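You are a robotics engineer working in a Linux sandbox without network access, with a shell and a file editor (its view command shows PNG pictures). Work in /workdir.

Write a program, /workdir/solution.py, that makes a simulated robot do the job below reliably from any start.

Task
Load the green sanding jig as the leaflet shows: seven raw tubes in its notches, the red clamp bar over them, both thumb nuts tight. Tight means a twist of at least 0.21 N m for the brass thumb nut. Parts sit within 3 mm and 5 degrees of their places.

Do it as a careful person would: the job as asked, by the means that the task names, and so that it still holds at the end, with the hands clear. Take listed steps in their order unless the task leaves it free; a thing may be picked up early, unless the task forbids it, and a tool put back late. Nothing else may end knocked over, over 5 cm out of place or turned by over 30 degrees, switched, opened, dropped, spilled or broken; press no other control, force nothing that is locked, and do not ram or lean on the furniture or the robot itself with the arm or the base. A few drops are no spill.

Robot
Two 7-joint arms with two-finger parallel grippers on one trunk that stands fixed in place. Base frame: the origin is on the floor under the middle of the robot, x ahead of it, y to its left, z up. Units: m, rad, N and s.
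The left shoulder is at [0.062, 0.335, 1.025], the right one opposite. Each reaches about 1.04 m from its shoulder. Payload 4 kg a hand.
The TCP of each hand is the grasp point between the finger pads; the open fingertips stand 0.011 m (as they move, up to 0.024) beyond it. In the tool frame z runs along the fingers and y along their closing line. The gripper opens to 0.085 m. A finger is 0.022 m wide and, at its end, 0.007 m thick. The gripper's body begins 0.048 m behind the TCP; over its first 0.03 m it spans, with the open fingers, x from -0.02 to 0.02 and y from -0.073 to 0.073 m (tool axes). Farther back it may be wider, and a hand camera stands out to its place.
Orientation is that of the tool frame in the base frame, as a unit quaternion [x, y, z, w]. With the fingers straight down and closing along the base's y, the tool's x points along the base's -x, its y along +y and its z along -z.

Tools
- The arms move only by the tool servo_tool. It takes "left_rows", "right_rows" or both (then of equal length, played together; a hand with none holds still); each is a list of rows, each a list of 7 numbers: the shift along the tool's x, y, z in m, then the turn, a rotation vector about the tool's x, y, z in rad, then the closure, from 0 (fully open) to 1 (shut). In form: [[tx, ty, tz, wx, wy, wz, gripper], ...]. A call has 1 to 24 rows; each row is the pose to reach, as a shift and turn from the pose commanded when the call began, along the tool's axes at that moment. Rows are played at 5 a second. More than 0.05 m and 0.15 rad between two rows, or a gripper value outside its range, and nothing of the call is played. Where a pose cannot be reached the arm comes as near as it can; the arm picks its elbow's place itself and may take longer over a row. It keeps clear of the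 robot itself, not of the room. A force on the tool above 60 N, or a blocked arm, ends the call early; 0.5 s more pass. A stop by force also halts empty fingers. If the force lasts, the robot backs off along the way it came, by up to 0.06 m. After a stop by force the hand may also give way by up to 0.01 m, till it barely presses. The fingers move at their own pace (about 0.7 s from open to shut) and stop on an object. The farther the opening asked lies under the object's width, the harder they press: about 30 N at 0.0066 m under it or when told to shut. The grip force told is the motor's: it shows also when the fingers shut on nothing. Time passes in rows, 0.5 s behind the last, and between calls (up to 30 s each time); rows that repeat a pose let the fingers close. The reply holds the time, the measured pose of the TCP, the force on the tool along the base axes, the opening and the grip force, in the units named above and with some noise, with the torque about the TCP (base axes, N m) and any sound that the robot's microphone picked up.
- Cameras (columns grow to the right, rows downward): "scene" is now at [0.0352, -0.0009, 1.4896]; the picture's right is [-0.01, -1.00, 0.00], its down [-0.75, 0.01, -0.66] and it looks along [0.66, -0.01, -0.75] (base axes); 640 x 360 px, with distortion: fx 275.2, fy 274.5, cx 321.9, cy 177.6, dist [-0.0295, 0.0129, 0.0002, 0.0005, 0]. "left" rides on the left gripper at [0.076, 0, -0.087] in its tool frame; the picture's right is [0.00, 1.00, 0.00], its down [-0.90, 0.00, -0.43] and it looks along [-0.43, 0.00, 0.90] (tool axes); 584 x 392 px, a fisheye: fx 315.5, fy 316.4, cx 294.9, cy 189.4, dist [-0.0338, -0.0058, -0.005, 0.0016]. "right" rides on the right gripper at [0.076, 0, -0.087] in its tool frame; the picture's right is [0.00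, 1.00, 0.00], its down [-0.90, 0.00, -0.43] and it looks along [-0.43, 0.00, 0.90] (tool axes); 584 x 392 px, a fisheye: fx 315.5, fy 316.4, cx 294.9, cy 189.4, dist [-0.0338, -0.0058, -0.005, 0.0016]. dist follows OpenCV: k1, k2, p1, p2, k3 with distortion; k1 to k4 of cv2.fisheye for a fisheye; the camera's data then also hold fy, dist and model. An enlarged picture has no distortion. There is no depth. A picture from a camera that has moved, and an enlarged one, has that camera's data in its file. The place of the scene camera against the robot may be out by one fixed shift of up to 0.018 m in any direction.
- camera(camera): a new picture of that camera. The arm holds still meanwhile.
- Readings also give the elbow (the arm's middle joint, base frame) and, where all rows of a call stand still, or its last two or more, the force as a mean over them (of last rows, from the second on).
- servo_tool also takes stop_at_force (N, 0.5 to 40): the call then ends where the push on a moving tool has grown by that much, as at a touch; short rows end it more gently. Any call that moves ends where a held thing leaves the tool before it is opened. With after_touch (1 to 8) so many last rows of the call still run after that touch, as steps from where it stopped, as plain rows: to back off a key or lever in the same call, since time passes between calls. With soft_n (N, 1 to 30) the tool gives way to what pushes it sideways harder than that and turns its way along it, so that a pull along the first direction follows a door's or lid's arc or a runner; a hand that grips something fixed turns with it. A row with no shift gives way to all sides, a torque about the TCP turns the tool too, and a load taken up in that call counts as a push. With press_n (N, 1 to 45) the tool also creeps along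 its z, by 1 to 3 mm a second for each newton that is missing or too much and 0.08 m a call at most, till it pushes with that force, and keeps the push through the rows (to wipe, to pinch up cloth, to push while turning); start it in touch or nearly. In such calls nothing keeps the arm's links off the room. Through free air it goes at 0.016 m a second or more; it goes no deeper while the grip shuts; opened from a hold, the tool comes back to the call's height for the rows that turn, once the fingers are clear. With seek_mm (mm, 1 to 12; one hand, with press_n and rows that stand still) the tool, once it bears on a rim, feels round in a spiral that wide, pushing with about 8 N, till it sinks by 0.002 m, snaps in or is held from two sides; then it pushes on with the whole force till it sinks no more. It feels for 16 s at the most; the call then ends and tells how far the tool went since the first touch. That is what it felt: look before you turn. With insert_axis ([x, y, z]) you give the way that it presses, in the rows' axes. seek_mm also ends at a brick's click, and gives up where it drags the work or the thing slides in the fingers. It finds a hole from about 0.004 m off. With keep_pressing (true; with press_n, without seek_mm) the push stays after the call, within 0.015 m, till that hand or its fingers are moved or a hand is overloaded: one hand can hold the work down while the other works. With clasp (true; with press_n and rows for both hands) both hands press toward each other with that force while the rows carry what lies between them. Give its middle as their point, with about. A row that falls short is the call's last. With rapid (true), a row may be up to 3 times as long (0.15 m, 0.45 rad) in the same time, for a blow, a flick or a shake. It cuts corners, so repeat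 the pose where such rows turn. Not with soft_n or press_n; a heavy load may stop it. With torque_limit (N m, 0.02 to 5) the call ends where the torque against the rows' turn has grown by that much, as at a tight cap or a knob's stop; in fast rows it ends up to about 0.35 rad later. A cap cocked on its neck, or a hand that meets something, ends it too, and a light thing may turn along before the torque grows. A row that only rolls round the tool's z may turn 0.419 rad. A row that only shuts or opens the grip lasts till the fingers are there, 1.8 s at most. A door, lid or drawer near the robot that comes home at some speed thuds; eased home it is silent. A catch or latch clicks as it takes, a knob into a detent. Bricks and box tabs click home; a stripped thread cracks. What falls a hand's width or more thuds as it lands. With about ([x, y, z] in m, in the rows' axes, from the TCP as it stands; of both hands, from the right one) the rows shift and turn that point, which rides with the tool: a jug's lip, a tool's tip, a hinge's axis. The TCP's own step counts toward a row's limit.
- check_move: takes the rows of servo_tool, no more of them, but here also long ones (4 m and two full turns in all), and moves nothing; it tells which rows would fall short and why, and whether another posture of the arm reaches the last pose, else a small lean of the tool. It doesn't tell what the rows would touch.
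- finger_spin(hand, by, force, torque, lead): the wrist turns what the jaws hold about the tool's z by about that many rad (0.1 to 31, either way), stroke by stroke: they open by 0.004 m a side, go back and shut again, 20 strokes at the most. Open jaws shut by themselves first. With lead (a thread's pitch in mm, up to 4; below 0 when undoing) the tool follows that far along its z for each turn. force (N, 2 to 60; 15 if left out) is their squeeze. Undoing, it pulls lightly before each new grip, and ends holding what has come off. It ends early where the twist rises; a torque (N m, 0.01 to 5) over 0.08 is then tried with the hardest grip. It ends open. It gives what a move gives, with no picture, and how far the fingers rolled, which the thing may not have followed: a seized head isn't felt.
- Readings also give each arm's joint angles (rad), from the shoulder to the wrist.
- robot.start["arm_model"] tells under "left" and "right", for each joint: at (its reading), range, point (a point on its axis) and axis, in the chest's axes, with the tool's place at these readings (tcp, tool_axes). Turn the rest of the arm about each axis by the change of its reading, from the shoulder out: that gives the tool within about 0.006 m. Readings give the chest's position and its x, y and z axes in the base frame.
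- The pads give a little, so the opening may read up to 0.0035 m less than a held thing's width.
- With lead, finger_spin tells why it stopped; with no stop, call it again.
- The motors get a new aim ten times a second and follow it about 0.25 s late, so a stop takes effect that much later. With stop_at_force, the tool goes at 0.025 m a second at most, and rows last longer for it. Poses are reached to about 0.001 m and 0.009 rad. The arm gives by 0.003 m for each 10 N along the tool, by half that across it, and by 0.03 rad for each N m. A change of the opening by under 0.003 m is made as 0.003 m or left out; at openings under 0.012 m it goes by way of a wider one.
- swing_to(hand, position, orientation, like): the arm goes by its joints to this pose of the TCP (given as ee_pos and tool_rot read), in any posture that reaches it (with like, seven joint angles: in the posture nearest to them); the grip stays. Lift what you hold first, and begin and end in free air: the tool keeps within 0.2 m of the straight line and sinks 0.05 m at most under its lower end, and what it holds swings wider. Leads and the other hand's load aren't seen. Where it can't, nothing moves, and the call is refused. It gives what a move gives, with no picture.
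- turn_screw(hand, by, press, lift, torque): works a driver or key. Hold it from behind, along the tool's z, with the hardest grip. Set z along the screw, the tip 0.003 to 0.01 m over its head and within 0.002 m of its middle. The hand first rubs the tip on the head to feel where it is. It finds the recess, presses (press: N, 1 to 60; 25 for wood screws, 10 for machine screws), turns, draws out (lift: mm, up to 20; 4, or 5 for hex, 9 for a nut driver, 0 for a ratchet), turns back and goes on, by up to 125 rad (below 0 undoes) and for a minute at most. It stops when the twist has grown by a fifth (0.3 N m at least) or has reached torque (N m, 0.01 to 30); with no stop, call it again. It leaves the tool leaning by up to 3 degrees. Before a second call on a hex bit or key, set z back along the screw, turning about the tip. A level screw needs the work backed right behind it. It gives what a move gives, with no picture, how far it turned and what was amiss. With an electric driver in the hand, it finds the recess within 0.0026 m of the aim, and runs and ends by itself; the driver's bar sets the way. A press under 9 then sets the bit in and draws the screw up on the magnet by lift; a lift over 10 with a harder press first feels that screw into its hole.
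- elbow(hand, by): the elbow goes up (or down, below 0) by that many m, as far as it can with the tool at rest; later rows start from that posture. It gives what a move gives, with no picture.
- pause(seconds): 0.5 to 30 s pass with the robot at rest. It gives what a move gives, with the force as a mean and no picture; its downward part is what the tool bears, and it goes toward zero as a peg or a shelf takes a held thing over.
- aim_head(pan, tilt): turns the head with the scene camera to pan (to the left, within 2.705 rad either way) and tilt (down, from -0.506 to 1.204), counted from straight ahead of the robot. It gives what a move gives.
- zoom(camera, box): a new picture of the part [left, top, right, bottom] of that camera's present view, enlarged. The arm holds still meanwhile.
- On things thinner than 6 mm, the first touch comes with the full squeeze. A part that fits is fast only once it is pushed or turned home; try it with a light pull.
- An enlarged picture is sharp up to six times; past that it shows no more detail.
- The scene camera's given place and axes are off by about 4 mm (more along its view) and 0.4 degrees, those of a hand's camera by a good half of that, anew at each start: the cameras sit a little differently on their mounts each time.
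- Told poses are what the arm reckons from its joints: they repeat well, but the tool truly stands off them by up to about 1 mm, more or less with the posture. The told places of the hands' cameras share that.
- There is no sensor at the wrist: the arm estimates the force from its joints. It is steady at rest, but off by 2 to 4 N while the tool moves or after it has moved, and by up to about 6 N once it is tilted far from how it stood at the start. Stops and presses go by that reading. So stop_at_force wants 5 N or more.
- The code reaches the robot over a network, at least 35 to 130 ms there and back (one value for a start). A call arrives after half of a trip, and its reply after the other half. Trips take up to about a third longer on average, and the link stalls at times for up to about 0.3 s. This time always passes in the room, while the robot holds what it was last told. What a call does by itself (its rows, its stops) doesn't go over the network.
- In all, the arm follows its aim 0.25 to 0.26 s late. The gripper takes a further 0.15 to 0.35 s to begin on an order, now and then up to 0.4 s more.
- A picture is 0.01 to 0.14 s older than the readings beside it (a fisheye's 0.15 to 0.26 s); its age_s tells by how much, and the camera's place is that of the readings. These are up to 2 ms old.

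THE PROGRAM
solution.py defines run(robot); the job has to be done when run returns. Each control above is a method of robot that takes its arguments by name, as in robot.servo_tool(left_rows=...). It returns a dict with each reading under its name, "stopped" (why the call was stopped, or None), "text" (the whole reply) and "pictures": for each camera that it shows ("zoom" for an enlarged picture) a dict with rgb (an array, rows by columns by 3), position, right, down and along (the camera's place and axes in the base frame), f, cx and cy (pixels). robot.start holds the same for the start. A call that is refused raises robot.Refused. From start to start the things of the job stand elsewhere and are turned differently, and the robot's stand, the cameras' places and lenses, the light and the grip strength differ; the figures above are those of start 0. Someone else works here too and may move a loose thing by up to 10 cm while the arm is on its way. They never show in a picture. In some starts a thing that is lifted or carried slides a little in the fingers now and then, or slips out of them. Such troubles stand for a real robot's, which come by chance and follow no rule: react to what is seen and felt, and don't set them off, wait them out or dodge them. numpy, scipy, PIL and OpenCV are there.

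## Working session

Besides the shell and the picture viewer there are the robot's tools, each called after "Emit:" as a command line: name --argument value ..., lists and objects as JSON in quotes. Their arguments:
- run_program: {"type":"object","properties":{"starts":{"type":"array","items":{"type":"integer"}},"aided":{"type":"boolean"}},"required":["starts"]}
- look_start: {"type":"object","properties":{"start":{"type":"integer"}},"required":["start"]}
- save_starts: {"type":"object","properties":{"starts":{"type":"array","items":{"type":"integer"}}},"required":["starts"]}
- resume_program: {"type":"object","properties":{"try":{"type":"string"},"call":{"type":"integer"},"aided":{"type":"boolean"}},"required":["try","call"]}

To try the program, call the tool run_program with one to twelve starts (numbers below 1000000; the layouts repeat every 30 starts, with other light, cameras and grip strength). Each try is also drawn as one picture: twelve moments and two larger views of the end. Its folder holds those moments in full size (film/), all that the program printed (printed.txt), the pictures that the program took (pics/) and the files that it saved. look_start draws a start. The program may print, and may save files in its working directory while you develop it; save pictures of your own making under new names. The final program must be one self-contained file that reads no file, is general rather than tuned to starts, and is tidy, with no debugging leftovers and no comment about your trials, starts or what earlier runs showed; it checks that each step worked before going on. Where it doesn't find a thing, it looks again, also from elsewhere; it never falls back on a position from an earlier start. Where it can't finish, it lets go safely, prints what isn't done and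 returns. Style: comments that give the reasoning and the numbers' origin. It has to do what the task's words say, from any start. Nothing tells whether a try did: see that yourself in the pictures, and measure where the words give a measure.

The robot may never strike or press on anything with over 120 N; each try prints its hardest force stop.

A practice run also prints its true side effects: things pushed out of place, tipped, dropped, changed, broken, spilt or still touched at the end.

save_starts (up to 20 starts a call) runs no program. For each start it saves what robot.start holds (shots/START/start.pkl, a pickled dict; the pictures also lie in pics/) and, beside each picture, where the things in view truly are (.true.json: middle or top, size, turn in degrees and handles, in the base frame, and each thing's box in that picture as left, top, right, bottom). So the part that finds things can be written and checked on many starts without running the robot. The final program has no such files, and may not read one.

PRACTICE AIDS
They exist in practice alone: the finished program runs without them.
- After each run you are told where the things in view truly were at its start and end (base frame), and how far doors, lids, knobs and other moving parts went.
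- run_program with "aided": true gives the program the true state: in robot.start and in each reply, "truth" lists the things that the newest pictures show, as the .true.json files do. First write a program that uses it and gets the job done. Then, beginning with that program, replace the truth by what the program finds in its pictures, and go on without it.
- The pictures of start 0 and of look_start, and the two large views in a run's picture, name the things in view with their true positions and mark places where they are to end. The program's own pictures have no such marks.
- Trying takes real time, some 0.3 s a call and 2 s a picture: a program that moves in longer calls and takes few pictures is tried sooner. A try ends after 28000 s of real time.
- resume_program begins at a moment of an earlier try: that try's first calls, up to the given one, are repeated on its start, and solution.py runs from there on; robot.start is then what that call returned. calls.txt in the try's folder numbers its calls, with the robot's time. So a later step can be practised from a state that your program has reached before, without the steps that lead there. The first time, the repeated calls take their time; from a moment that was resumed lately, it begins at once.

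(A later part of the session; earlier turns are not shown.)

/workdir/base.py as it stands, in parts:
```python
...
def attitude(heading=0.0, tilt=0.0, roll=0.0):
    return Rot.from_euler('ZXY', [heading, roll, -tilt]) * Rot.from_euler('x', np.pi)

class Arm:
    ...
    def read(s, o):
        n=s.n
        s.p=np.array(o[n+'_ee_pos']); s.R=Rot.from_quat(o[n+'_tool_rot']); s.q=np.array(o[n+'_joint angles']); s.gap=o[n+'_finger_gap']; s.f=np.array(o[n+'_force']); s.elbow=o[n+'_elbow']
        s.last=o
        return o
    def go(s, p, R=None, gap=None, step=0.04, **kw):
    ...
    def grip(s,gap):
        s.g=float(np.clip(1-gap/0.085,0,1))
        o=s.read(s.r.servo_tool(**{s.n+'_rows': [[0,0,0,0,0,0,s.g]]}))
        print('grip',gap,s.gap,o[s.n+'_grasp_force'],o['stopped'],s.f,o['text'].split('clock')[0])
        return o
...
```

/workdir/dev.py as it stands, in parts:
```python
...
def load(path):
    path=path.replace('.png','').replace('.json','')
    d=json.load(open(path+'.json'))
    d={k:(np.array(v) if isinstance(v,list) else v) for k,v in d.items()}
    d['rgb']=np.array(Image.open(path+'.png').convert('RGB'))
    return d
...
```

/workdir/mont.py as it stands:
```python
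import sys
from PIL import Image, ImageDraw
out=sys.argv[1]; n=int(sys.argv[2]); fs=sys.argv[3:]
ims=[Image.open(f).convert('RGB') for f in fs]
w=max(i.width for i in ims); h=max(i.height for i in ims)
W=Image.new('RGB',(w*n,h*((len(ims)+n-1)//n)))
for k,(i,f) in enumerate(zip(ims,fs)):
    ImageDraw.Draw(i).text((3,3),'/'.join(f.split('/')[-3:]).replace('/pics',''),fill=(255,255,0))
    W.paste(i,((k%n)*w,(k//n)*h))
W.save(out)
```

View /workdir/tmp/m.png

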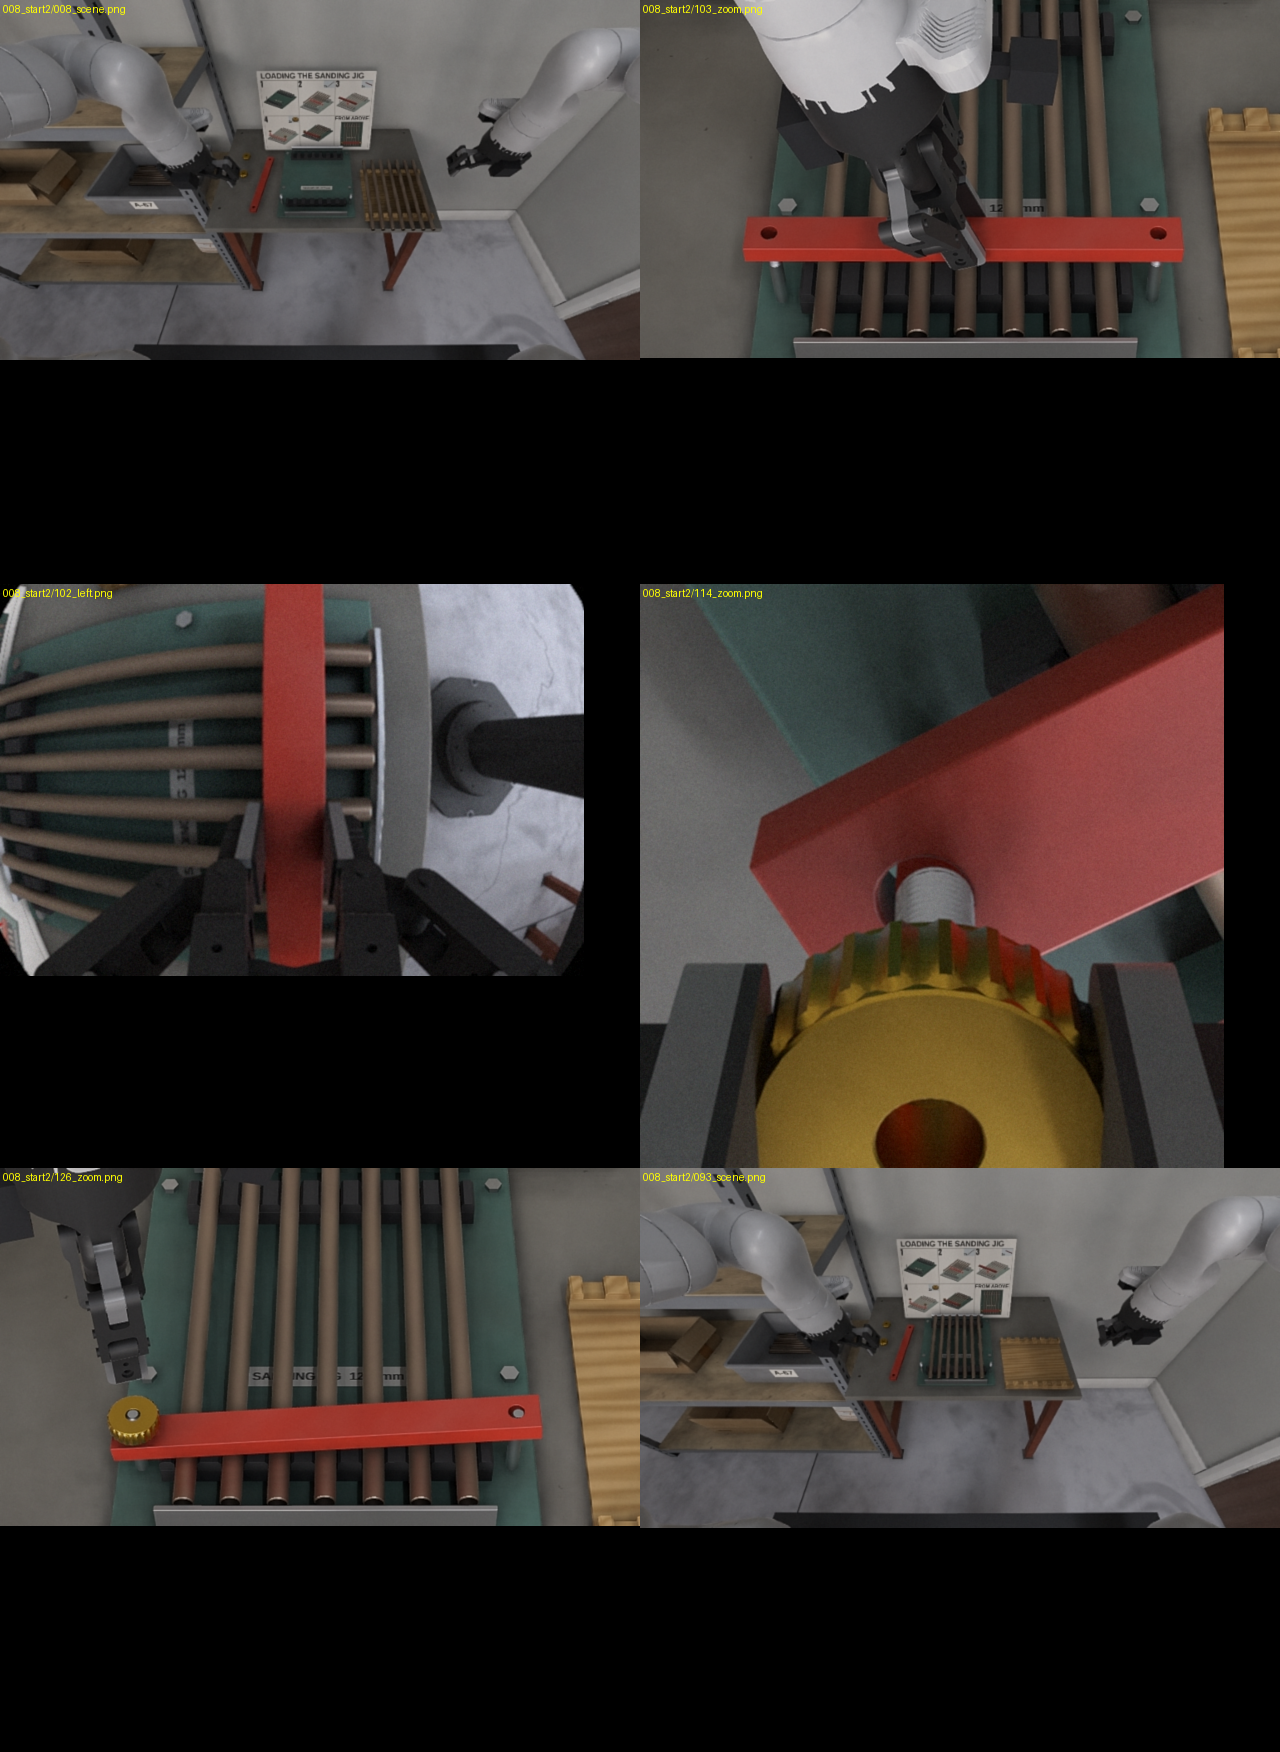

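```bash
cd /workdir; sed -e "s/^        print(s.n, np.round(p,4).*/        if o['stopped']: print('   stop',s.n,np.round(p,4),s.p,s.f,o['stopped'][:70])/" base.py > base2.py
cat >> base2.py <<'E'
def near(o,name,p):
    T=[t for t in o['truth'] if t['name']==name]
    if not T: return None
    return min(T,key=lambda t:np.linalg.norm(np.array(t['centre'])-p))
def rel(tag,A,name,d):
    c=A.p+A.R.apply([0,0,d]); t=near(A.last,name,c)
    if t: print(tag,np.round((t['centre']-c)*1000,1),t['yaw'],t['tilt'],t['foot_top_z'],A.gap,A.f)
def show(o):
    print('      ',[(t['name'][:5],t['centre'],t['yaw'],t['tilt'],t['foot_top_z']) for t in o['truth'] if t['name'][:3] in('red','bra')])
E
cp base2.py solution.py; cat >> solution.py <<'E'
def spin(robot,A,**kw):
    o=A.read(robot.finger_spin(hand=A.n,lead=1.25,**kw)); print(A.n,kw,o['clock'],o['stopped'],o['fingers rolled'],o['strokes'],A.p,A.q[6],o[A.n+'_moment'],[l for l in o['text'].split('\n') if 'ound' in l]); show(o)
    A.g=0.5
    return o
def run(robot):
    L, R = Arm(robot,'left'), Arm(robot,'right')
    L.grip(0.045); L.go(L.p+[0,0,0.08]); 
    L.go([0.6,0.2,0.9],attitude(0,0.3))
    o=robot.camera(camera='left'); show(o)
    A=attitude(0,0.5)
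    g=np.array([0.804,0.304,0.748])-A.apply([0,0,0.012])+[0,0,0.008]
    L.go(g+[0,0,0.08],A,gap=0.045); L.read(robot.camera(camera='left')); L.go(g,A,step=0.01,stop_at_force=8); L.grip(0); rel('nut grip',L,'brass thumb nut',.012)
    L.go(g+[0,0,0.09],A); rel('   lift',L,'brass thumb nut',.012)
    B=attitude(-0.7,0.5)
    t=np.array([0.576,-0.085,0.811])-B.apply([0,0,0.012])+[0,0,0.008]
    L.go(t+[0,0,0.03],B);L.go(t+[0,0,0.005],B); rel('   over',L,'brass thumb nut',.012)
    robot.zoom(camera='left',box=[215,130,375,290])
    o=L.read(robot.servo_tool(left_rows=[[0,0,0,0,0,0,1]]*5,press_n=6,seek_mm=4,insert_axis=list(B.inv().apply([0,0,-1])))); print(o['stopped'],L.p); rel('   seek',L,'brass thumb nut',.012)
    L.grip(0.045); L.go(L.p+[0,0,0.06]); show(L.last)
    L.go([0.5,0.28,0.95],attitude(0,0.3))
    o=robot.zoom(camera='scene',box=[260,150,370,215]); show(o)
    def on(A,y,z):
        A.go([0.576,y,0.88],attitude(0),gap=0.045); A.go([0.576,y,z+0.019],step=0.01)
    def off(A):
        A.go(A.p+[0,0,0.07]); A.go([0.45,0.33*(1 if A.n=='left' else -1),0.97],attitude(0,0.2))
    on(L,0.141,0.802); spin(robot,L,by=31,torque=0.05); spin(robot,L,by=14,torque=0.05); off(L)
    on(R,-0.085,0.802)
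    for i in range(4):
        if spin(robot,R,by=31,torque=0.05)['stopped']: break
    off(R)
    o=robot.zoom(camera='scene',box=[260,150,370,215]); show(o)
    on(L,0.141,0.795); spin(robot,L,by=31,torque=0.05);spin(robot,L,by=31,torque=0.3); off(L)
    on(R,-0.085,0.795); spin(robot,R,by=31,torque=0.3); spin(robot,R,by=31,torque=0.3); off(R)
    on(L,0.141,0.795); spin(robot,L,by=31,torque=0.3); off(L)
    o=robot.zoom(camera='scene',box=[260,150,370,215]); show(o)
E
```

```text
(no output)
```

Emit:
resume_program --try "008_start2" --call 90 --aided true

```text
start 2: the program crashed; ended at 188 s after 6 calls; force stops 0; side effects: none; picture: runs/009_start2/film.png
truly, at the start (base frame, m): raw tube middle [0.618, -0.334, 0.762], turned 0.0 degrees; raw tube middle [0.618, -0.303, 0.762], turned 0.0 degrees; raw tube middle [0.618, -0.272, 0.762], turned 0.0 degrees; raw tube middle [0.618, -0.241, 0.762], turned 0.0 degrees; raw tube middle [0.618, -0.21, 0.762], turned 0.0 degrees; raw tube middle [0.618, -0.179, 0.762], turned 0.0 degrees; raw tube middle [0.618, -0.148, 0.762], turned 0.0 degrees; red clamp bar middle [0.674, 0.223, 0.746], turned -7.0 degrees; brass thumb nut middle [0.804, 0.304, 0.748], turned 6.0 degrees; brass thumb nut middle [0.712, 0.298, 0.748], turned 115.0 degrees; long wooden cradle middle [0.618, -0.241, 0.751], turned 0.0 degrees; leaflet middle [0.919, 0.028, 0.885], turned -90.0 degrees
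truly, at the end (base frame, m): raw tube middle [0.685, -0.056, 0.768], turned 0.0 degrees; raw tube middle [0.684, -0.028, 0.768], turned 0.0 degrees; raw tube middle [0.684, 0.0, 0.768], turned 0.0 degrees; raw tube middle [0.685, 0.028, 0.768], turned 0.0 degrees; raw tube middle [0.684, 0.056, 0.768], turned 0.0 degrees; raw tube middle [0.685, 0.084, 0.768], turned 0.0 degrees; raw tube middle [0.684, 0.112, 0.768], turned 0.0 degrees; red clamp bar middle [0.576, 0.029, 0.781], turned -90.0 degrees; brass thumb nut middle [0.804, 0.304, 0.748], turned 6.0 degrees; brass thumb nut middle [0.575, 0.141, 0.802], turned 113.0 degrees; leaflet middle [0.919, 0.028, 0.885], turned -90.0 degrees; long wooden cradle middle [0.618, -0.241, 0.751], turned 0.0 degrees; grey stock box middle [0.77, 0.68, 0.659], turned -90.0 degrees; dustpan middle [0.77, 0.65, 1.129], turned 0.0 degrees; dull steel tube middle [0.822, 0.675, 0.609], turned 90.0 degrees; dull steel tube middle [0.795, 0.678, 0.609], turned 90.0 degrees
grip 0.045 0.0451 0.1 None [-0.6  0.  -1.2] 
       [('red c', [0.576, 0.029, 0.781], -90.0, 0, [0.774, 0.787]), ('brass', [0.804, 0.304, 0.748], 6.0, 0, [0.74, 0.756]), ('brass', [0.575, 0.141, 0.802], 113.0, 0, [0.794, 0.81])]
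Traceback (most recent call last):
  File "solution.py", line 58, in run
    L.go(g+[0,0,0.08],A,gap=0.045); L.read(robot.camera(camera='left')); L.go(g,A,step=0.01,stop_at_force=8); L.grip(0); rel('nut grip',L,'brass thumb nut',.012)
                                    ~~~~~~^^^^^^^^^^^^^^^^^^^^^^^^^^^^^
  File "solution.py", line 13, in read
    s.p=np.array(o[n+'_ee_pos']); s.R=Rot.from_quat(o[n+'_tool_rot']); s.q=np.array(o[n+'_joint angles']); s.gap=o[n+'_finger_gap']; s.f=np.array(o[n+'_force']); s.elbow=o[n+'_elbow']
                 ~^^^^^^^^^^^^^
KeyError: 'left_ee_pos'
```

```bash
cd /workdir; sed -i "s/L.read(robot.camera(camera='left'))/print(list(robot.camera(camera='left')))/" solution.py
```

```text
(no output)
```

Emit:
resume_program --try "008_start2" --call 90 --aided true

```text
start 2: the program ran to its end; ended at 628 s after 50 calls; force stops 0; side effects: none; picture: runs/010_start2/film.png
truly, at the start (base frame, m): raw tube middle [0.618, -0.334, 0.762], turned 0.0 degrees; raw tube middle [0.618, -0.303, 0.762], turned 0.0 degrees; raw tube middle [0.618, -0.272, 0.762], turned 0.0 degrees; raw tube middle [0.618, -0.241, 0.762], turned 0.0 degrees; raw tube middle [0.618, -0.21, 0.762], turned 0.0 degrees; raw tube middle [0.618, -0.179, 0.762], turned 0.0 degrees; raw tube middle [0.618, -0.148, 0.762], turned 0.0 degrees; red clamp bar middle [0.674, 0.223, 0.746], turned -7.0 degrees; brass thumb nut middle [0.804, 0.304, 0.748], turned 6.0 degrees; brass thumb nut middle [0.712, 0.298, 0.748], turned 115.0 degrees; long wooden cradle middle [0.618, -0.241, 0.751], turned 0.0 degrees; leaflet middle [0.919, 0.028, 0.885], turned -90.0 degrees
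truly, at the end (base frame, m): raw tube middle [0.685, -0.056, 0.768], turned 0.0 degrees; raw tube middle [0.684, -0.028, 0.768], turned 0.0 degrees; raw tube middle [0.684, 0.0, 0.768], turned 0.0 degrees; raw tube middle [0.685, 0.028, 0.768], turned 0.0 degrees; raw tube middle [0.684, 0.056, 0.768], turned 0.0 degrees; raw tube middle [0.685, 0.084, 0.768], turned 0.0 degrees; raw tube middle [0.684, 0.112, 0.768], turned 0.0 degrees; red clamp bar middle [0.575, 0.029, 0.781], turned -90.0 degrees; brass thumb nut middle [0.575, -0.085, 0.794], turned -71.0 degrees; brass thumb nut middle [0.575, 0.141, 0.797], turned 68.0 degrees; long wooden cradle middle [0.618, -0.241, 0.751], turned 0.0 degrees; leaflet middle [0.919, 0.028, 0.885], turned -90.0 degrees
0.774, 0.788]), ('brass', [0.575, -0.085, 0.794], -23.0, 0, [0.786, 0.802]), ('brass', [0.575, 0.141, 0.797], 68.0, 0, [0.789, 0.805])]
right {'by': 31, 'torque': 0.05} 573.5 the twist at the wrist rose to the torque asked for 0.035 2 [ 0.5749 -0.0851  0.8137] -0.518 [0.07, -0.21, 0.19] []
       [('red c', [0.575, 0.029, 0.781], -90.0, 1, [0.774, 0.789]), ('brass', [0.575, -0.085, 0.794], -39.0, 0, [0.786, 0.802]), ('brass', [0.575, 0.141, 0.797], 68.0, 0, [0.789, 0.805])]
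       [('red c', [0.575, 0.029, 0.781], -90.0, 1, [0.774, 0.789]), ('brass', [0.575, -0.085, 0.794], -39.0, 0, [0.786, 0.802]), ('brass', [0.575, 0.141, 0.797], 68.0, 0, [0.789, 0.805])]
left {'by': 31, 'torque': 0.05} 582.7 the jaws are shut, and hold nothing 0.0 0 [0.5543 0.1694 0.878 ] 3.063 [-0.06, -0.23, -0.08] []
       [('red c', [0.575, 0.029, 0.781], -90.0, 1, [0.774, 0.789]), ('brass', [0.575, -0.085, 0.794], -39.0, 0, [0.786, 0.802]), ('brass', [0.575, 0.141, 0.797], 68.0, 0, [0.789, 0.805])]
left {'by': 31, 'torque': 0.3} 584.8 the jaws are shut, and hold nothing 0.0 0 [0.5543 0.1694 0.878 ] 3.063 [-0.04, -0.21, -0.07] []
       [('red c', [0.575, 0.029, 0.781], -90.0, 1, [0.774, 0.789]), ('brass', [0.575, -0.085, 0.794], -39.0, 0, [0.786, 0.802]), ('brass', [0.575, 0.141, 0.797], 68.0, 0, [0.789, 0.805])]
right {'by': 31, 'torque': 0.3} 604.5 the twist at the wrist rose to the torque asked for 0.192 2 [ 0.5761 -0.0856  0.8144] -0.78 [0.11, -0.4, 0.17] []
       [('red c', [0.575, 0.029, 0.781], -90.0, 1, [0.774, 0.789]), ('brass', [0.575, -0.085, 0.794], -68.0, 0, [0.786, 0.802]), ('brass', [0.575, 0.141, 0.797], 68.0, 0, [0.789, 0.805])]
right {'by': 31, 'torque': 0.3} 616.2 the twist at the wrist rose to the torque asked for 0.035 2 [ 0.5762 -0.0857  0.8143] -0.812 [-0.05, -0.51, 0.07] []
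       [('red c', [0.575, 0.029, 0.781], -90.0, 1, [0.774, 0.789]), ('brass', [0.575, -0.085, 0.794], -71.0, 0, [0.786, 0.802]), ('brass', [0.575, 0.141, 0.797], 68.0, 0, [0.789, 0.805])]
left {'by': 31, 'torque': 0.3} 626.1 the jaws are shut, and hold nothing 0.0 0 [0.5624 0.1523 0.8598] 3.06 [-0.04, -0.04, 0.02] []
       [('red c', [0.575, 0.029, 0.781], -90.0, 1, [0.774, 0.789]), ('brass', [0.575, -0.085, 0.794], -71.0, 0, [0.786, 0.802]), ('brass', [0.575, 0.141, 0.797], 68.0, 0, [0.789, 0.805])]
       [('red c', [0.575, 0.029, 0.781], -90.0, 1, [0.774, 0.789]), ('brass', [0.575, -0.085, 0.794], -71.0, 0, [0.786, 0.802]), ('brass', [0.575, 0.141, 0.797], 68.0, 0, [0.789, 0.805])]
```

```bash
cd /workdir; cut -c1-330 runs/010_start2/printed.txt | head -40
```

```text
grip 0.045 0.0451 0.1 None [-0.6  0.  -1.2] 
       [('red c', [0.576, 0.029, 0.781], -90.0, 0, [0.774, 0.787]), ('brass', [0.804, 0.304, 0.748], 6.0, 0, [0.74, 0.756]), ('brass', [0.575, 0.141, 0.802], 113.0, 0, [0.794, 0.81])]
['stopped', 'text', 'taken', 'truth', 'pictures']
grip 0 0.0284 35.2 None [-0.4 -0.7  2.5] 
nut grip [-0.  -0.3 -8.7] 6.0 0 [0.74, 0.756] 0.0284 [-0.4 -0.7  2.5]
   lift [-0.4 -0.2 -8.6] 6.0 1 [0.829, 0.845] 0.0284 [-1.9  0.9 -1.6]
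   over [-0.3 -0.9 -8. ] -34.0 1 [0.807, 0.824] 0.0284 [-3.2  1.6 -1. ]
stopped in row 5 (left hand): it sank and bears again, or is held from two sides; the commanded pose is now the measured one [ 0.5705 -0.0809  0.8205]
   seek [ 0.1 -0.3 -8. ] -33.0 0 [0.794, 0.81] 0.0284 [-2.7  1.2 -0.4]
grip 0.045 0.0456 0.1 None [-3.1  1.1 -0.4] 
       [('red c', [0.576, 0.029, 0.781], -90.0, 0, [0.774, 0.787]), ('brass', [0.575, -0.085, 0.802], -33.0, 0, [0.794, 0.81]), ('brass', [0.575, 0.141, 0.802], 113.0, 0, [0.794, 0.81])]
       [('red c', [0.576, 0.029, 0.781], -90.0, 0, [0.774, 0.787]), ('brass', [0.575, -0.085, 0.802], -33.0, 0, [0.794, 0.81]), ('brass', [0.575, 0.141, 0.802], 113.0, 0, [0.794, 0.81])]
left {'by': 31, 'torque': 0.05} 273.9 None 13.265 5 [0.5756 0.1412 0.818 ] 2.922 [0.25, -0.18, 0.03] []
       [('red c', [0.576, 0.029, 0.781], -90.0, 0, [0.774, 0.787]), ('brass', [0.575, -0.085, 0.802], -33.0, 0, [0.794, 0.81]), ('brass', [0.575, 0.141, 0.799], 71.0, 0, [0.791, 0.807])]
left {'by': 14, 'torque': 0.05} 341.0 None 12.566 5 [0.5754 0.1412 0.8148] 2.932 [-0.18, -0.14, -0.1] []
       [('red c', [0.576, 0.029, 0.781], -90.0, 0, [0.774, 0.787]), ('brass', [0.575, -0.085, 0.802], -33.0, 0, [0.794, 0.81]), ('brass', [0.575, 0.141, 0.797], 68.0, 0, [0.789, 0.805])]
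right {'by': 31, 'torque': 0.05} 410.8 None 12.392 5 [ 0.5748 -0.0853  0.8192] -2.976 [0.01, -0.17, 0.06] []
       [('red c', [0.576, 0.029, 0.781], -90.0, 0, [0.774, 0.787]), ('brass', [0.575, -0.085, 0.799], -23.0, 0, [0.791, 0.807]), ('brass', [0.575, 0.141, 0.797], 68.0, 0, [0.789, 0.805])]
right {'by': 31, 'torque': 0.05} 481.6 None 12.392 5 [ 0.5751 -0.0852  0.817 ] -2.8 [0.27, -0.4, 0.2] []
       [('red c', [0.576, 0.029, 0.781], -90.0, 0, [0.774, 0.787]), ('brass', [0.575, -0.085, 0.797], -12.0, 0, [0.789, 0.805]), ('brass', [0.575, 0.141, 0.797], 68.0, 0, [0.789, 0.805])]
right {'by': 31, 'torque': 0.05} 551.2 None 12.741 5 [ 0.5751 -0.085   0.8135] -2.955 [0.21, -0.45, 0.03] []
       [('red c', [0.575, 0.029, 0.781], -90.0, 0, [0.774, 0.788]), ('brass', [0.575, -0.085, 0.794], -23.0, 0, [0.786, 0.802]), ('brass', [0.575, 0.141, 0.797], 68.0, 0, [0.789, 0.805])]
right {'by': 31, 'torque': 0.05} 573.5 the twist at the wrist rose to the torque asked for 0.035 2 [ 0.5749 -0.0851  0.8137] -0.518 [0.07, -0.21, 0.19] []
       [('red c', [0.575, 0.029, 0.781], -90.0, 1, [0.774, 0.789]), ('brass', [0.575, -0.085, 0.794], -39.0, 0, [0.786, 0.802]), ('brass', [0.575, 0.141, 0.797], 68.0, 0, [0.789, 0.805])]
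       [('red c', [0.575, 0.029, 0.781], -90.0, 1, [0.774, 0.789]), ('brass', [0.575, -0.085, 0.794], -39.0, 0, [0.786, 0.802]), ('brass', [0.575, 0.141, 0.797], 68.0, 0, [0.789, 0.805])]
left {'by': 31, 'torque': 0.05} 582.7 the jaws are shut, and hold nothing 0.0 0 [0.5543 0.1694 0.878 ] 3.063 [-0.06, -0.23, -0.08] []
       [('red c', [0.575, 0.029, 0.781], -90.0, 1, [0.774, 0.789]), ('brass', [0.575, -0.085, 0.794], -39.0, 0, [0.786, 0.802]), ('brass', [0.575, 0.141, 0.797], 68.0, 0, [0.789, 0.805])]
left {'by': 31, 'torque': 0.3} 584.8 the jaws are shut, and hold nothing 0.0 0 [0.5543 0.1694 0.878 ] 3.063 [-0.04, -0.21, -0.07] []
       [('red c', [0.575, 0.029, 0.781], -90.0, 1, [0.774, 0.789]), ('brass', [0.575, -0.085, 0.794], -39.0, 0, [0.786, 0.802]), ('brass', [0.575, 0.141, 0.797], 68.0, 0, [0.789, 0.805])]
right {'by': 31, 'torque': 0.3} 604.5 the twist at the wrist rose to the torque asked for 0.192 2 [ 0.5761 -0.0856  0.8144] -0.78 [0.11, -0.4, 0.17] []
       [('red c', [0.575, 0.029, 0.781], -90.0, 1, [0.774, 0.789]), ('brass', [0.575, -0.085, 0.794], -68.0, 0, [0.786, 0.802]), ('brass', [0.575, 0.141, 0.797], 68.0, 0, [0.789, 0.805])]
right {'by': 31, 'torque': 0.3} 616.2 the twist at the wrist rose to the torque asked for 0.035 2 [ 0.5762 -0.0857  0.8143] -0.812 [-0.05, -0.51, 0.07] []
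       [('red c', [0.575, 0.029, 0.781], -90.0, 1, [0.774, 0.789]), ('brass', [0.575, -0.085, 0.794], -71.0, 0, [0.786, 0.802]), ('brass', [0.575, 0.141, 0.797], 68.0, 0, [0.789, 0.805])]
left {'by': 31, 'torque': 0.3} 626.1 the jaws are shut, and hold nothing 0.0 0 [0.5624 0.1523 0.8598] 3.06 [-0.04, -0.04, 0.02] []
       [('red c', [0.575, 0.029, 0.781], -90.0, 1, [0.774, 0.789]), ('brass', [0.575, -0.085, 0.794], -71.0, 0, [0.786, 0.802]), ('brass', [0.575, 0.141, 0.797], 68.0, 0, [0.789, 0.805])]
       [('red c', [0.575, 0.029, 0.781], -90.0, 1, [0.774, 0.789]), ('brass', [0.575, -0.085, 0.794], -71.0, 0, [0.786, 0.802]), ('brass', [0.575, 0.141, 0.797], 68.0, 0, [0.789, 0.805])]
```

View /workdir/runs/010_start2/film.png

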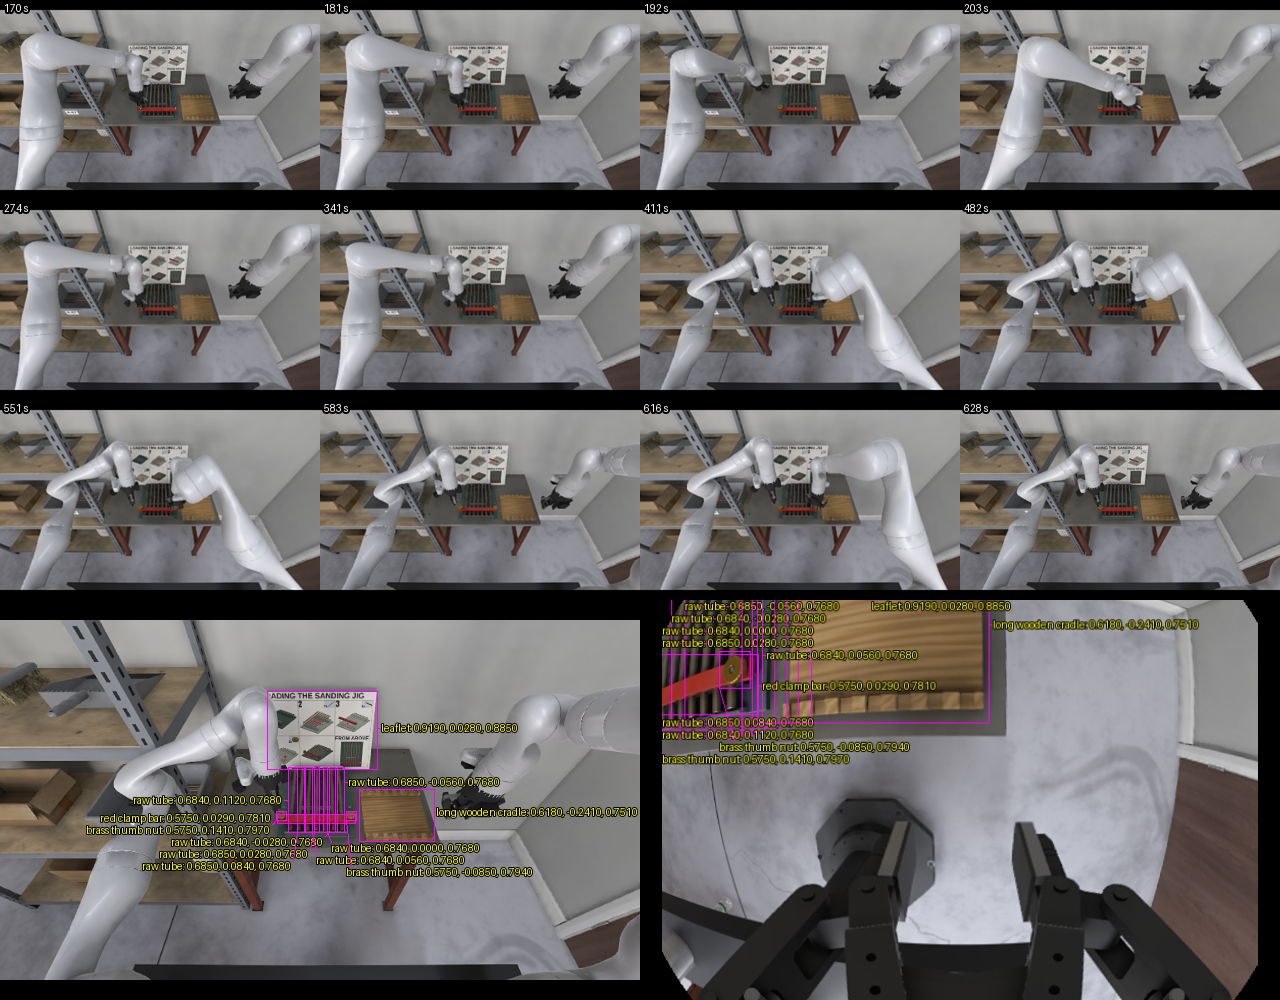

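```bash
cd /workdir; tail -3 runs/010_start2/calls.txt; cp base2.py solution.py; cat >> solution.py <<'E'
def spin(robot,A,**kw):
    o=A.read(robot.finger_spin(hand=A.n,lead=1.25,**kw)); print(A.n,kw,o['clock'],o['stopped'],o['fingers rolled'],o['strokes'],A.p,A.q[6],o[A.n+'_moment'],o['text'].split('clock')[0]); show(o)
    A.g=0.5
    return o
def run(robot):
    L, R = Arm(robot,'left'), Arm(robot,'right')
    print(robot.start['text'])
    o=L.read(robot.swing_to(hand='left',position=[0.55,0.2,0.92],orientation=list(attitude(0).as_quat()),like=[-0.2,0.9,-0.1,1.0,0,1.2,0.0])); print(L.q,o['clock'])
    def on(A,y,z):
        A.go([0.576,y,0.88],attitude(0),gap=0.045); A.go([0.576,y,z+0.019],step=0.01); print(A.q)
    def off(A):
        A.go(A.p+[0,0,0.07]); 
    on(L,0.141,0.797); spin(robot,L,by=6,torque=0.05);spin(robot,L,by=31,torque=0.05);spin(robot,L,by=31,torque=0.3);spin(robot,L,by=31,torque=0.3); off(L)
    o=robot.zoom(camera='scene',box=[260,150,370,215]); show(o)
E
```

```text
138 627.5 s servo_tool
139 628.2 s servo_tool
140 628.3 s zoom
```

Emit:
resume_program --try "010_start2" --call 139 --aided true

```text
start 2: the program ran to its end; ended at 746 s after 9 calls; force stops 0; side effects: none; picture: runs/011_start2/film.png
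truly, at the start (base frame, m): raw tube middle [0.618, -0.334, 0.762], turned 0.0 degrees; raw tube middle [0.618, -0.303, 0.762], turned 0.0 degrees; raw tube middle [0.618, -0.272, 0.762], turned 0.0 degrees; raw tube middle [0.618, -0.241, 0.762], turned 0.0 degrees; raw tube middle [0.618, -0.21, 0.762], turned 0.0 degrees; raw tube middle [0.618, -0.179, 0.762], turned 0.0 degrees; raw tube middle [0.618, -0.148, 0.762], turned 0.0 degrees; red clamp bar middle [0.674, 0.223, 0.746], turned -7.0 degrees; brass thumb nut middle [0.804, 0.304, 0.748], turned 6.0 degrees; brass thumb nut middle [0.712, 0.298, 0.748], turned 115.0 degrees; long wooden cradle middle [0.618, -0.241, 0.751], turned 0.0 degrees; leaflet middle [0.919, 0.028, 0.885], turned -90.0 degrees
truly, at the end (base frame, m): raw tube middle [0.685, -0.056, 0.768], turned 0.0 degrees; raw tube middle [0.684, -0.027, 0.768], turned 0.0 degrees; raw tube middle [0.684, 0.0, 0.768], turned 0.0 degrees; raw tube middle [0.685, 0.028, 0.768], turned 0.0 degrees; raw tube middle [0.684, 0.056, 0.768], turned 0.0 degrees; raw tube middle [0.685, 0.084, 0.768], turned 0.0 degrees; raw tube middle [0.684, 0.112, 0.768], turned 0.0 degrees; red clamp bar middle [0.576, 0.029, 0.781], turned -90.0 degrees; brass thumb nut middle [0.575, -0.085, 0.794], turned -70.0 degrees; brass thumb nut middle [0.575, 0.141, 0.795], turned -69.0 degrees; long wooden cradle middle [0.618, -0.241, 0.751], turned 0.0 degrees; leaflet middle [0.919, 0.028, 0.885], turned -90.0 degrees
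orce: [-1.2, 0.8, -1.2]
left_moment: [0.01, -0.22, 0.07]
left_finger_gap: 0.0424
left_grasp_force: 0.0
left_joint angles: [-0.162, 1.525, -2.016, 1.435, 1.634, 2.044, 3.065]
left_elbow: [0.4719, 0.4122, 1.0501]
left hand out of reach, approached as far as the arm can: row 1 (row 1: joint 6, 7 at its end (1 is at the shoulder); short by 0.015 m and 0.122 rad)
right_ee_pos: [0.4507, -0.3299, 0.9703]
right_tool_rot: [0.995, -0.001, 0.1, 0.001]
right_force: [-4.0, -2.0, -0.1]
right_moment: [0.21, -0.47, 0.07]
right_finger_gap: 0.0421
right_grasp_force: 0.1
right_joint angles: [0.077, 0.148, 0.091, 1.984, -0.019, 0.81, 0.023]
right_elbow: [0.1229, -0.331, 1.441]
left joints allow a turn about the tool's z of: [0.0, -6.109]
chest position: [-0.0, 0.0, 1.0247]
chest axes: [[1.0, 0.0, 0.0], [0.0, 1.0, 0.0], [0.0, 0.0, 1.0]]
head pan, tilt: [0.002, 0.848]
[ 0.054  0.604 -0.337  1.478  0.216  1.093 -0.433] 638.9
[ 0.192  0.824 -0.283  1.421  0.255  0.935 -0.539]
left {'by': 6, 'torque': 0.05} 654.6 the twist at the wrist rose to the torque asked for 0.0 2 [0.576  0.1406 0.817 ] -0.517 [0.15, -0.1, 0.08] 
       [('red c', [0.575, 0.029, 0.781], -90.0, 1, [0.774, 0.789]), ('brass', [0.575, -0.085, 0.794], -70.0, 0, [0.786, 0.802]), ('brass', [0.575, 0.141, 0.797], 66.0, 0, [0.789, 0.805])]
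left {'by': 31, 'torque': 0.05} 666.5 the twist at the wrist rose to the torque asked for 0.0 2 [0.576  0.1406 0.8171] -0.508 [-0.13, -0.15, 0.08] 
       [('red c', [0.575, 0.029, 0.781], -90.0, 1, [0.774, 0.789]), ('brass', [0.575, -0.085, 0.794], -70.0, 0, [0.786, 0.802]), ('brass', [0.575, 0.141, 0.797], 64.0, 0, [0.789, 0.805])]
left {'by': 31, 'torque': 0.3} 731.8 the twist at the wrist rose to the torque asked for 7.802 8 [0.5766 0.1414 0.8161] -0.675 [0.29, -0.05, 0.17] 
       [('red c', [0.576, 0.029, 0.781], -90.0, 0, [0.774, 0.787]), ('brass', [0.575, -0.085, 0.794], -70.0, 0, [0.786, 0.802]), ('brass', [0.575, 0.141, 0.795], -56.0, 0, [0.787, 0.803])]
left {'by': 31, 'torque': 0.3} 744.8 the twist at the wrist rose to the torque asked for 0.017 2 [0.5767 0.1412 0.8161] -0.487 [-0.18, -0.27, 0.03] 
       [('red c', [0.576, 0.029, 0.781], -90.0, 0, [0.774, 0.787]), ('brass', [0.575, -0.085, 0.794], -70.0, 0, [0.786, 0.802]), ('brass', [0.575, 0.141, 0.795], -69.0, 0, [0.787, 0.803])]
       [('red c', [0.576, 0.029, 0.781], -90.0, 0, [0.774, 0.787]), ('brass', [0.575, -0.085, 0.794], -70.0, 0, [0.786, 0.802]), ('brass', [0.575, 0.141, 0.795], -69.0, 0, [0.787, 0.803])]
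```

```bash
cd /workdir
cat > t3.py <<'E'
import json,glob,numpy as np,pickle
for s in range(30):
    T={}
    for f in glob.glob(f'shots/{s}/pics/*.true.json'):
        for t in json.load(open(f))['things']: T[(t['name'],tuple(t['centre']))]=t
    T=list(T.values())
    lf=[t for t in T if t['name']=='leaflet']
    if not lf: print(s,'no leaflet'); continue
    j=np.array(lf[0]['centre'][:2])-[0.234,0]
    f=lambda t:'(%4d %4d %d|%d)'%(*np.round((np.array(t['centre'][:2])-j)*1000),round(t['centre'][2]*1000),(t['yaw']+90)%180-90)
    cr=[t for t in T if 'cradle' in t['name']]
    st=[t for t in T if t['name']=='raw tube' and abs(t['centre'][2]-0.762)>0.0015]
    print(s,np.round(j,3),'bar',*[f(t) for t in T if 'bar' in t['name']],'nut',*[f(t)[:10] for t in T if 'nut' in t['name']],'cr',*[f(t) for t in cr],'st',*[f(t) for t in st])
E
python t3.py; python - <<'E'
import pickle
S=pickle.load(open('/workdir/shots/2/start.pkl','rb'))
print(S['arm_model']); print([k for k in S])
E
```

```text
0 no leaflet
1 no leaflet
2 [0.685 0.028] bar ( -11  195 746|-7) nut ( 119  276 (  27  270 cr ( -67 -269 751|0) st
3 no leaflet
4 no leaflet
5 [ 0.685 -0.022] bar ( -40  173 746|-3) nut (  71  256 (-138  252 cr (  -5 -258 751|-2) st
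6 no leaflet
7 no leaflet
8 no leaflet
9 [0.685 0.078] bar ( -10  180 746|-2) nut ( -41  273 ( 103  243 cr (  -8 -256 751|-1) st (  35   54 757|62)
10 [0.685 0.028] bar ( -46  204 746|-8) nut (  29  280 ( 104  271 cr ( -11 -269 751|3) st ( -39  -10 756|82)
11 [0.685 0.078] bar ( -67  184 746|-17) nut (-123  270 (  36  274 cr (   0 -258 751|0) st (  48   86 758|-74)
12 no leaflet
13 no leaflet
14 no leaflet
15 [0.685 0.028] bar (   2  202 746|-16) nut (  55  309 (-136  283 cr ( -58 -262 751|1) st
16 no leaflet
17 no leaflet
18 no leaflet
19 no leaflet
20 no leaflet
21 no leaflet
22 no leaflet
23 no leaflet
24 no leaflet
25 no leaflet
26 no leaflet
27 no leaflet
28 no leaflet
29 no leaflet
{'left': {'at': [-0.05899, 0.55903, -0.7011, 1.37253, 0.35954, 1.33657, 2.49058], 'range': [[-3.05433, 3.05433], [-2.19911, 2.19911], [-3.05433, 3.05433], [0.03491, 2.53073], [-3.05433, 3.05433], [-2.04204, 2.04204], [-3.05433, 3.05433]], 'point': [[0.06, 0.33, -0.1284], [0.0597, 0.3354, 0.0], [0.1707, 0.3483, 0.1784], [0.2789, 0.3498, 0.3589], [0.4373, 0.2222, 0.3131], [0.5194, 0.1598, 0.2887], [0.5196, 0.1595, 0.1212]], 'axis': [[0.0, 0.0, -1.0], [-0.0589, 0.9983, 0.0], [0.5294, 0.0313, 0.8478], [0.5009, 0.795, -0.3421], [0.7756, -0.5878, -0.2303], [0.604, 0.797, 0.0002], [0.0016, -0.0009, -1.0]], 'slides': [False, False, False, False, False, False, False], 'tcp': [0.5198, 0.1594, -0.0208], 'tool_axes': [[-1.0, -0.0024, -0.0016], [-0.0024, 1.0, -0.0009], [0.0016, -0.0009, -1.0]]}, 'right': {'at': [-0.54, 0.5873, -1.19869, 1.55177, 0.55292, 1.38352, 2.43456], 'range': [[-3.05433, 3.05433], [-2.19911, 2.19911], [-3.05433, 3.05433], [0.03491, 2.53073], [-3.05433, 3.05433], [-2.04204, 2.04204], [-3.05433, 3.05433]], 'point': [[0.06, -0.33, -0.1284], [0.0572, -0.3346, 0.0], [0.154, -0.4, 0.1751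], [0.2509, -0.4554, 0.3535], [0.4036, -0.318, 0.3181], [0.4827, -0.2502, 0.2984], [0.4826, -0.25, 0.131]], 'axis': [[0.0, 0.0, 1.0], [0.5141, 0.8577, 0.0], [-0.4753, 0.2849, -0.8324], [-0.4781, 0.7105, 0.5162], [-0.7474, -0.6379, 0.1857], [-0.6491, 0.7607, 0.0002], [-0.0002, -0.0004, 1.0]], 'slides': [False, False, False, False, False, False, False], 'tcp': [0.4827, -0.25, -0.0111], 'tool_axes': [[-1.0, 0.0006, -0.0002], [0.0006, 1.0, 0.0004], [0.0002, 0.0004, -1.0]]}}
['stopped', 'text', 'clock', 'left_ee_pos', 'left_tool_rot', 'left_force', 'left_moment', 'left_finger_gap', 'left_grasp_force', 'left_joint angles', 'left_elbow', 'right_ee_pos', 'right_tool_rot', 'right_force', 'right_moment', 'right_finger_gap', 'right_grasp_force', 'right_joint angles', 'right_elbow', 'chest position', 'chest axes', 'head pan, tilt', 'pictures', 'arm_model']
```

```bash
cd /workdir; python mont.py tmp/m.png 3 shots/{1,6,12,16,21,23,24,27,29}/pics/000_scene.png
```

```text
(no output)
```

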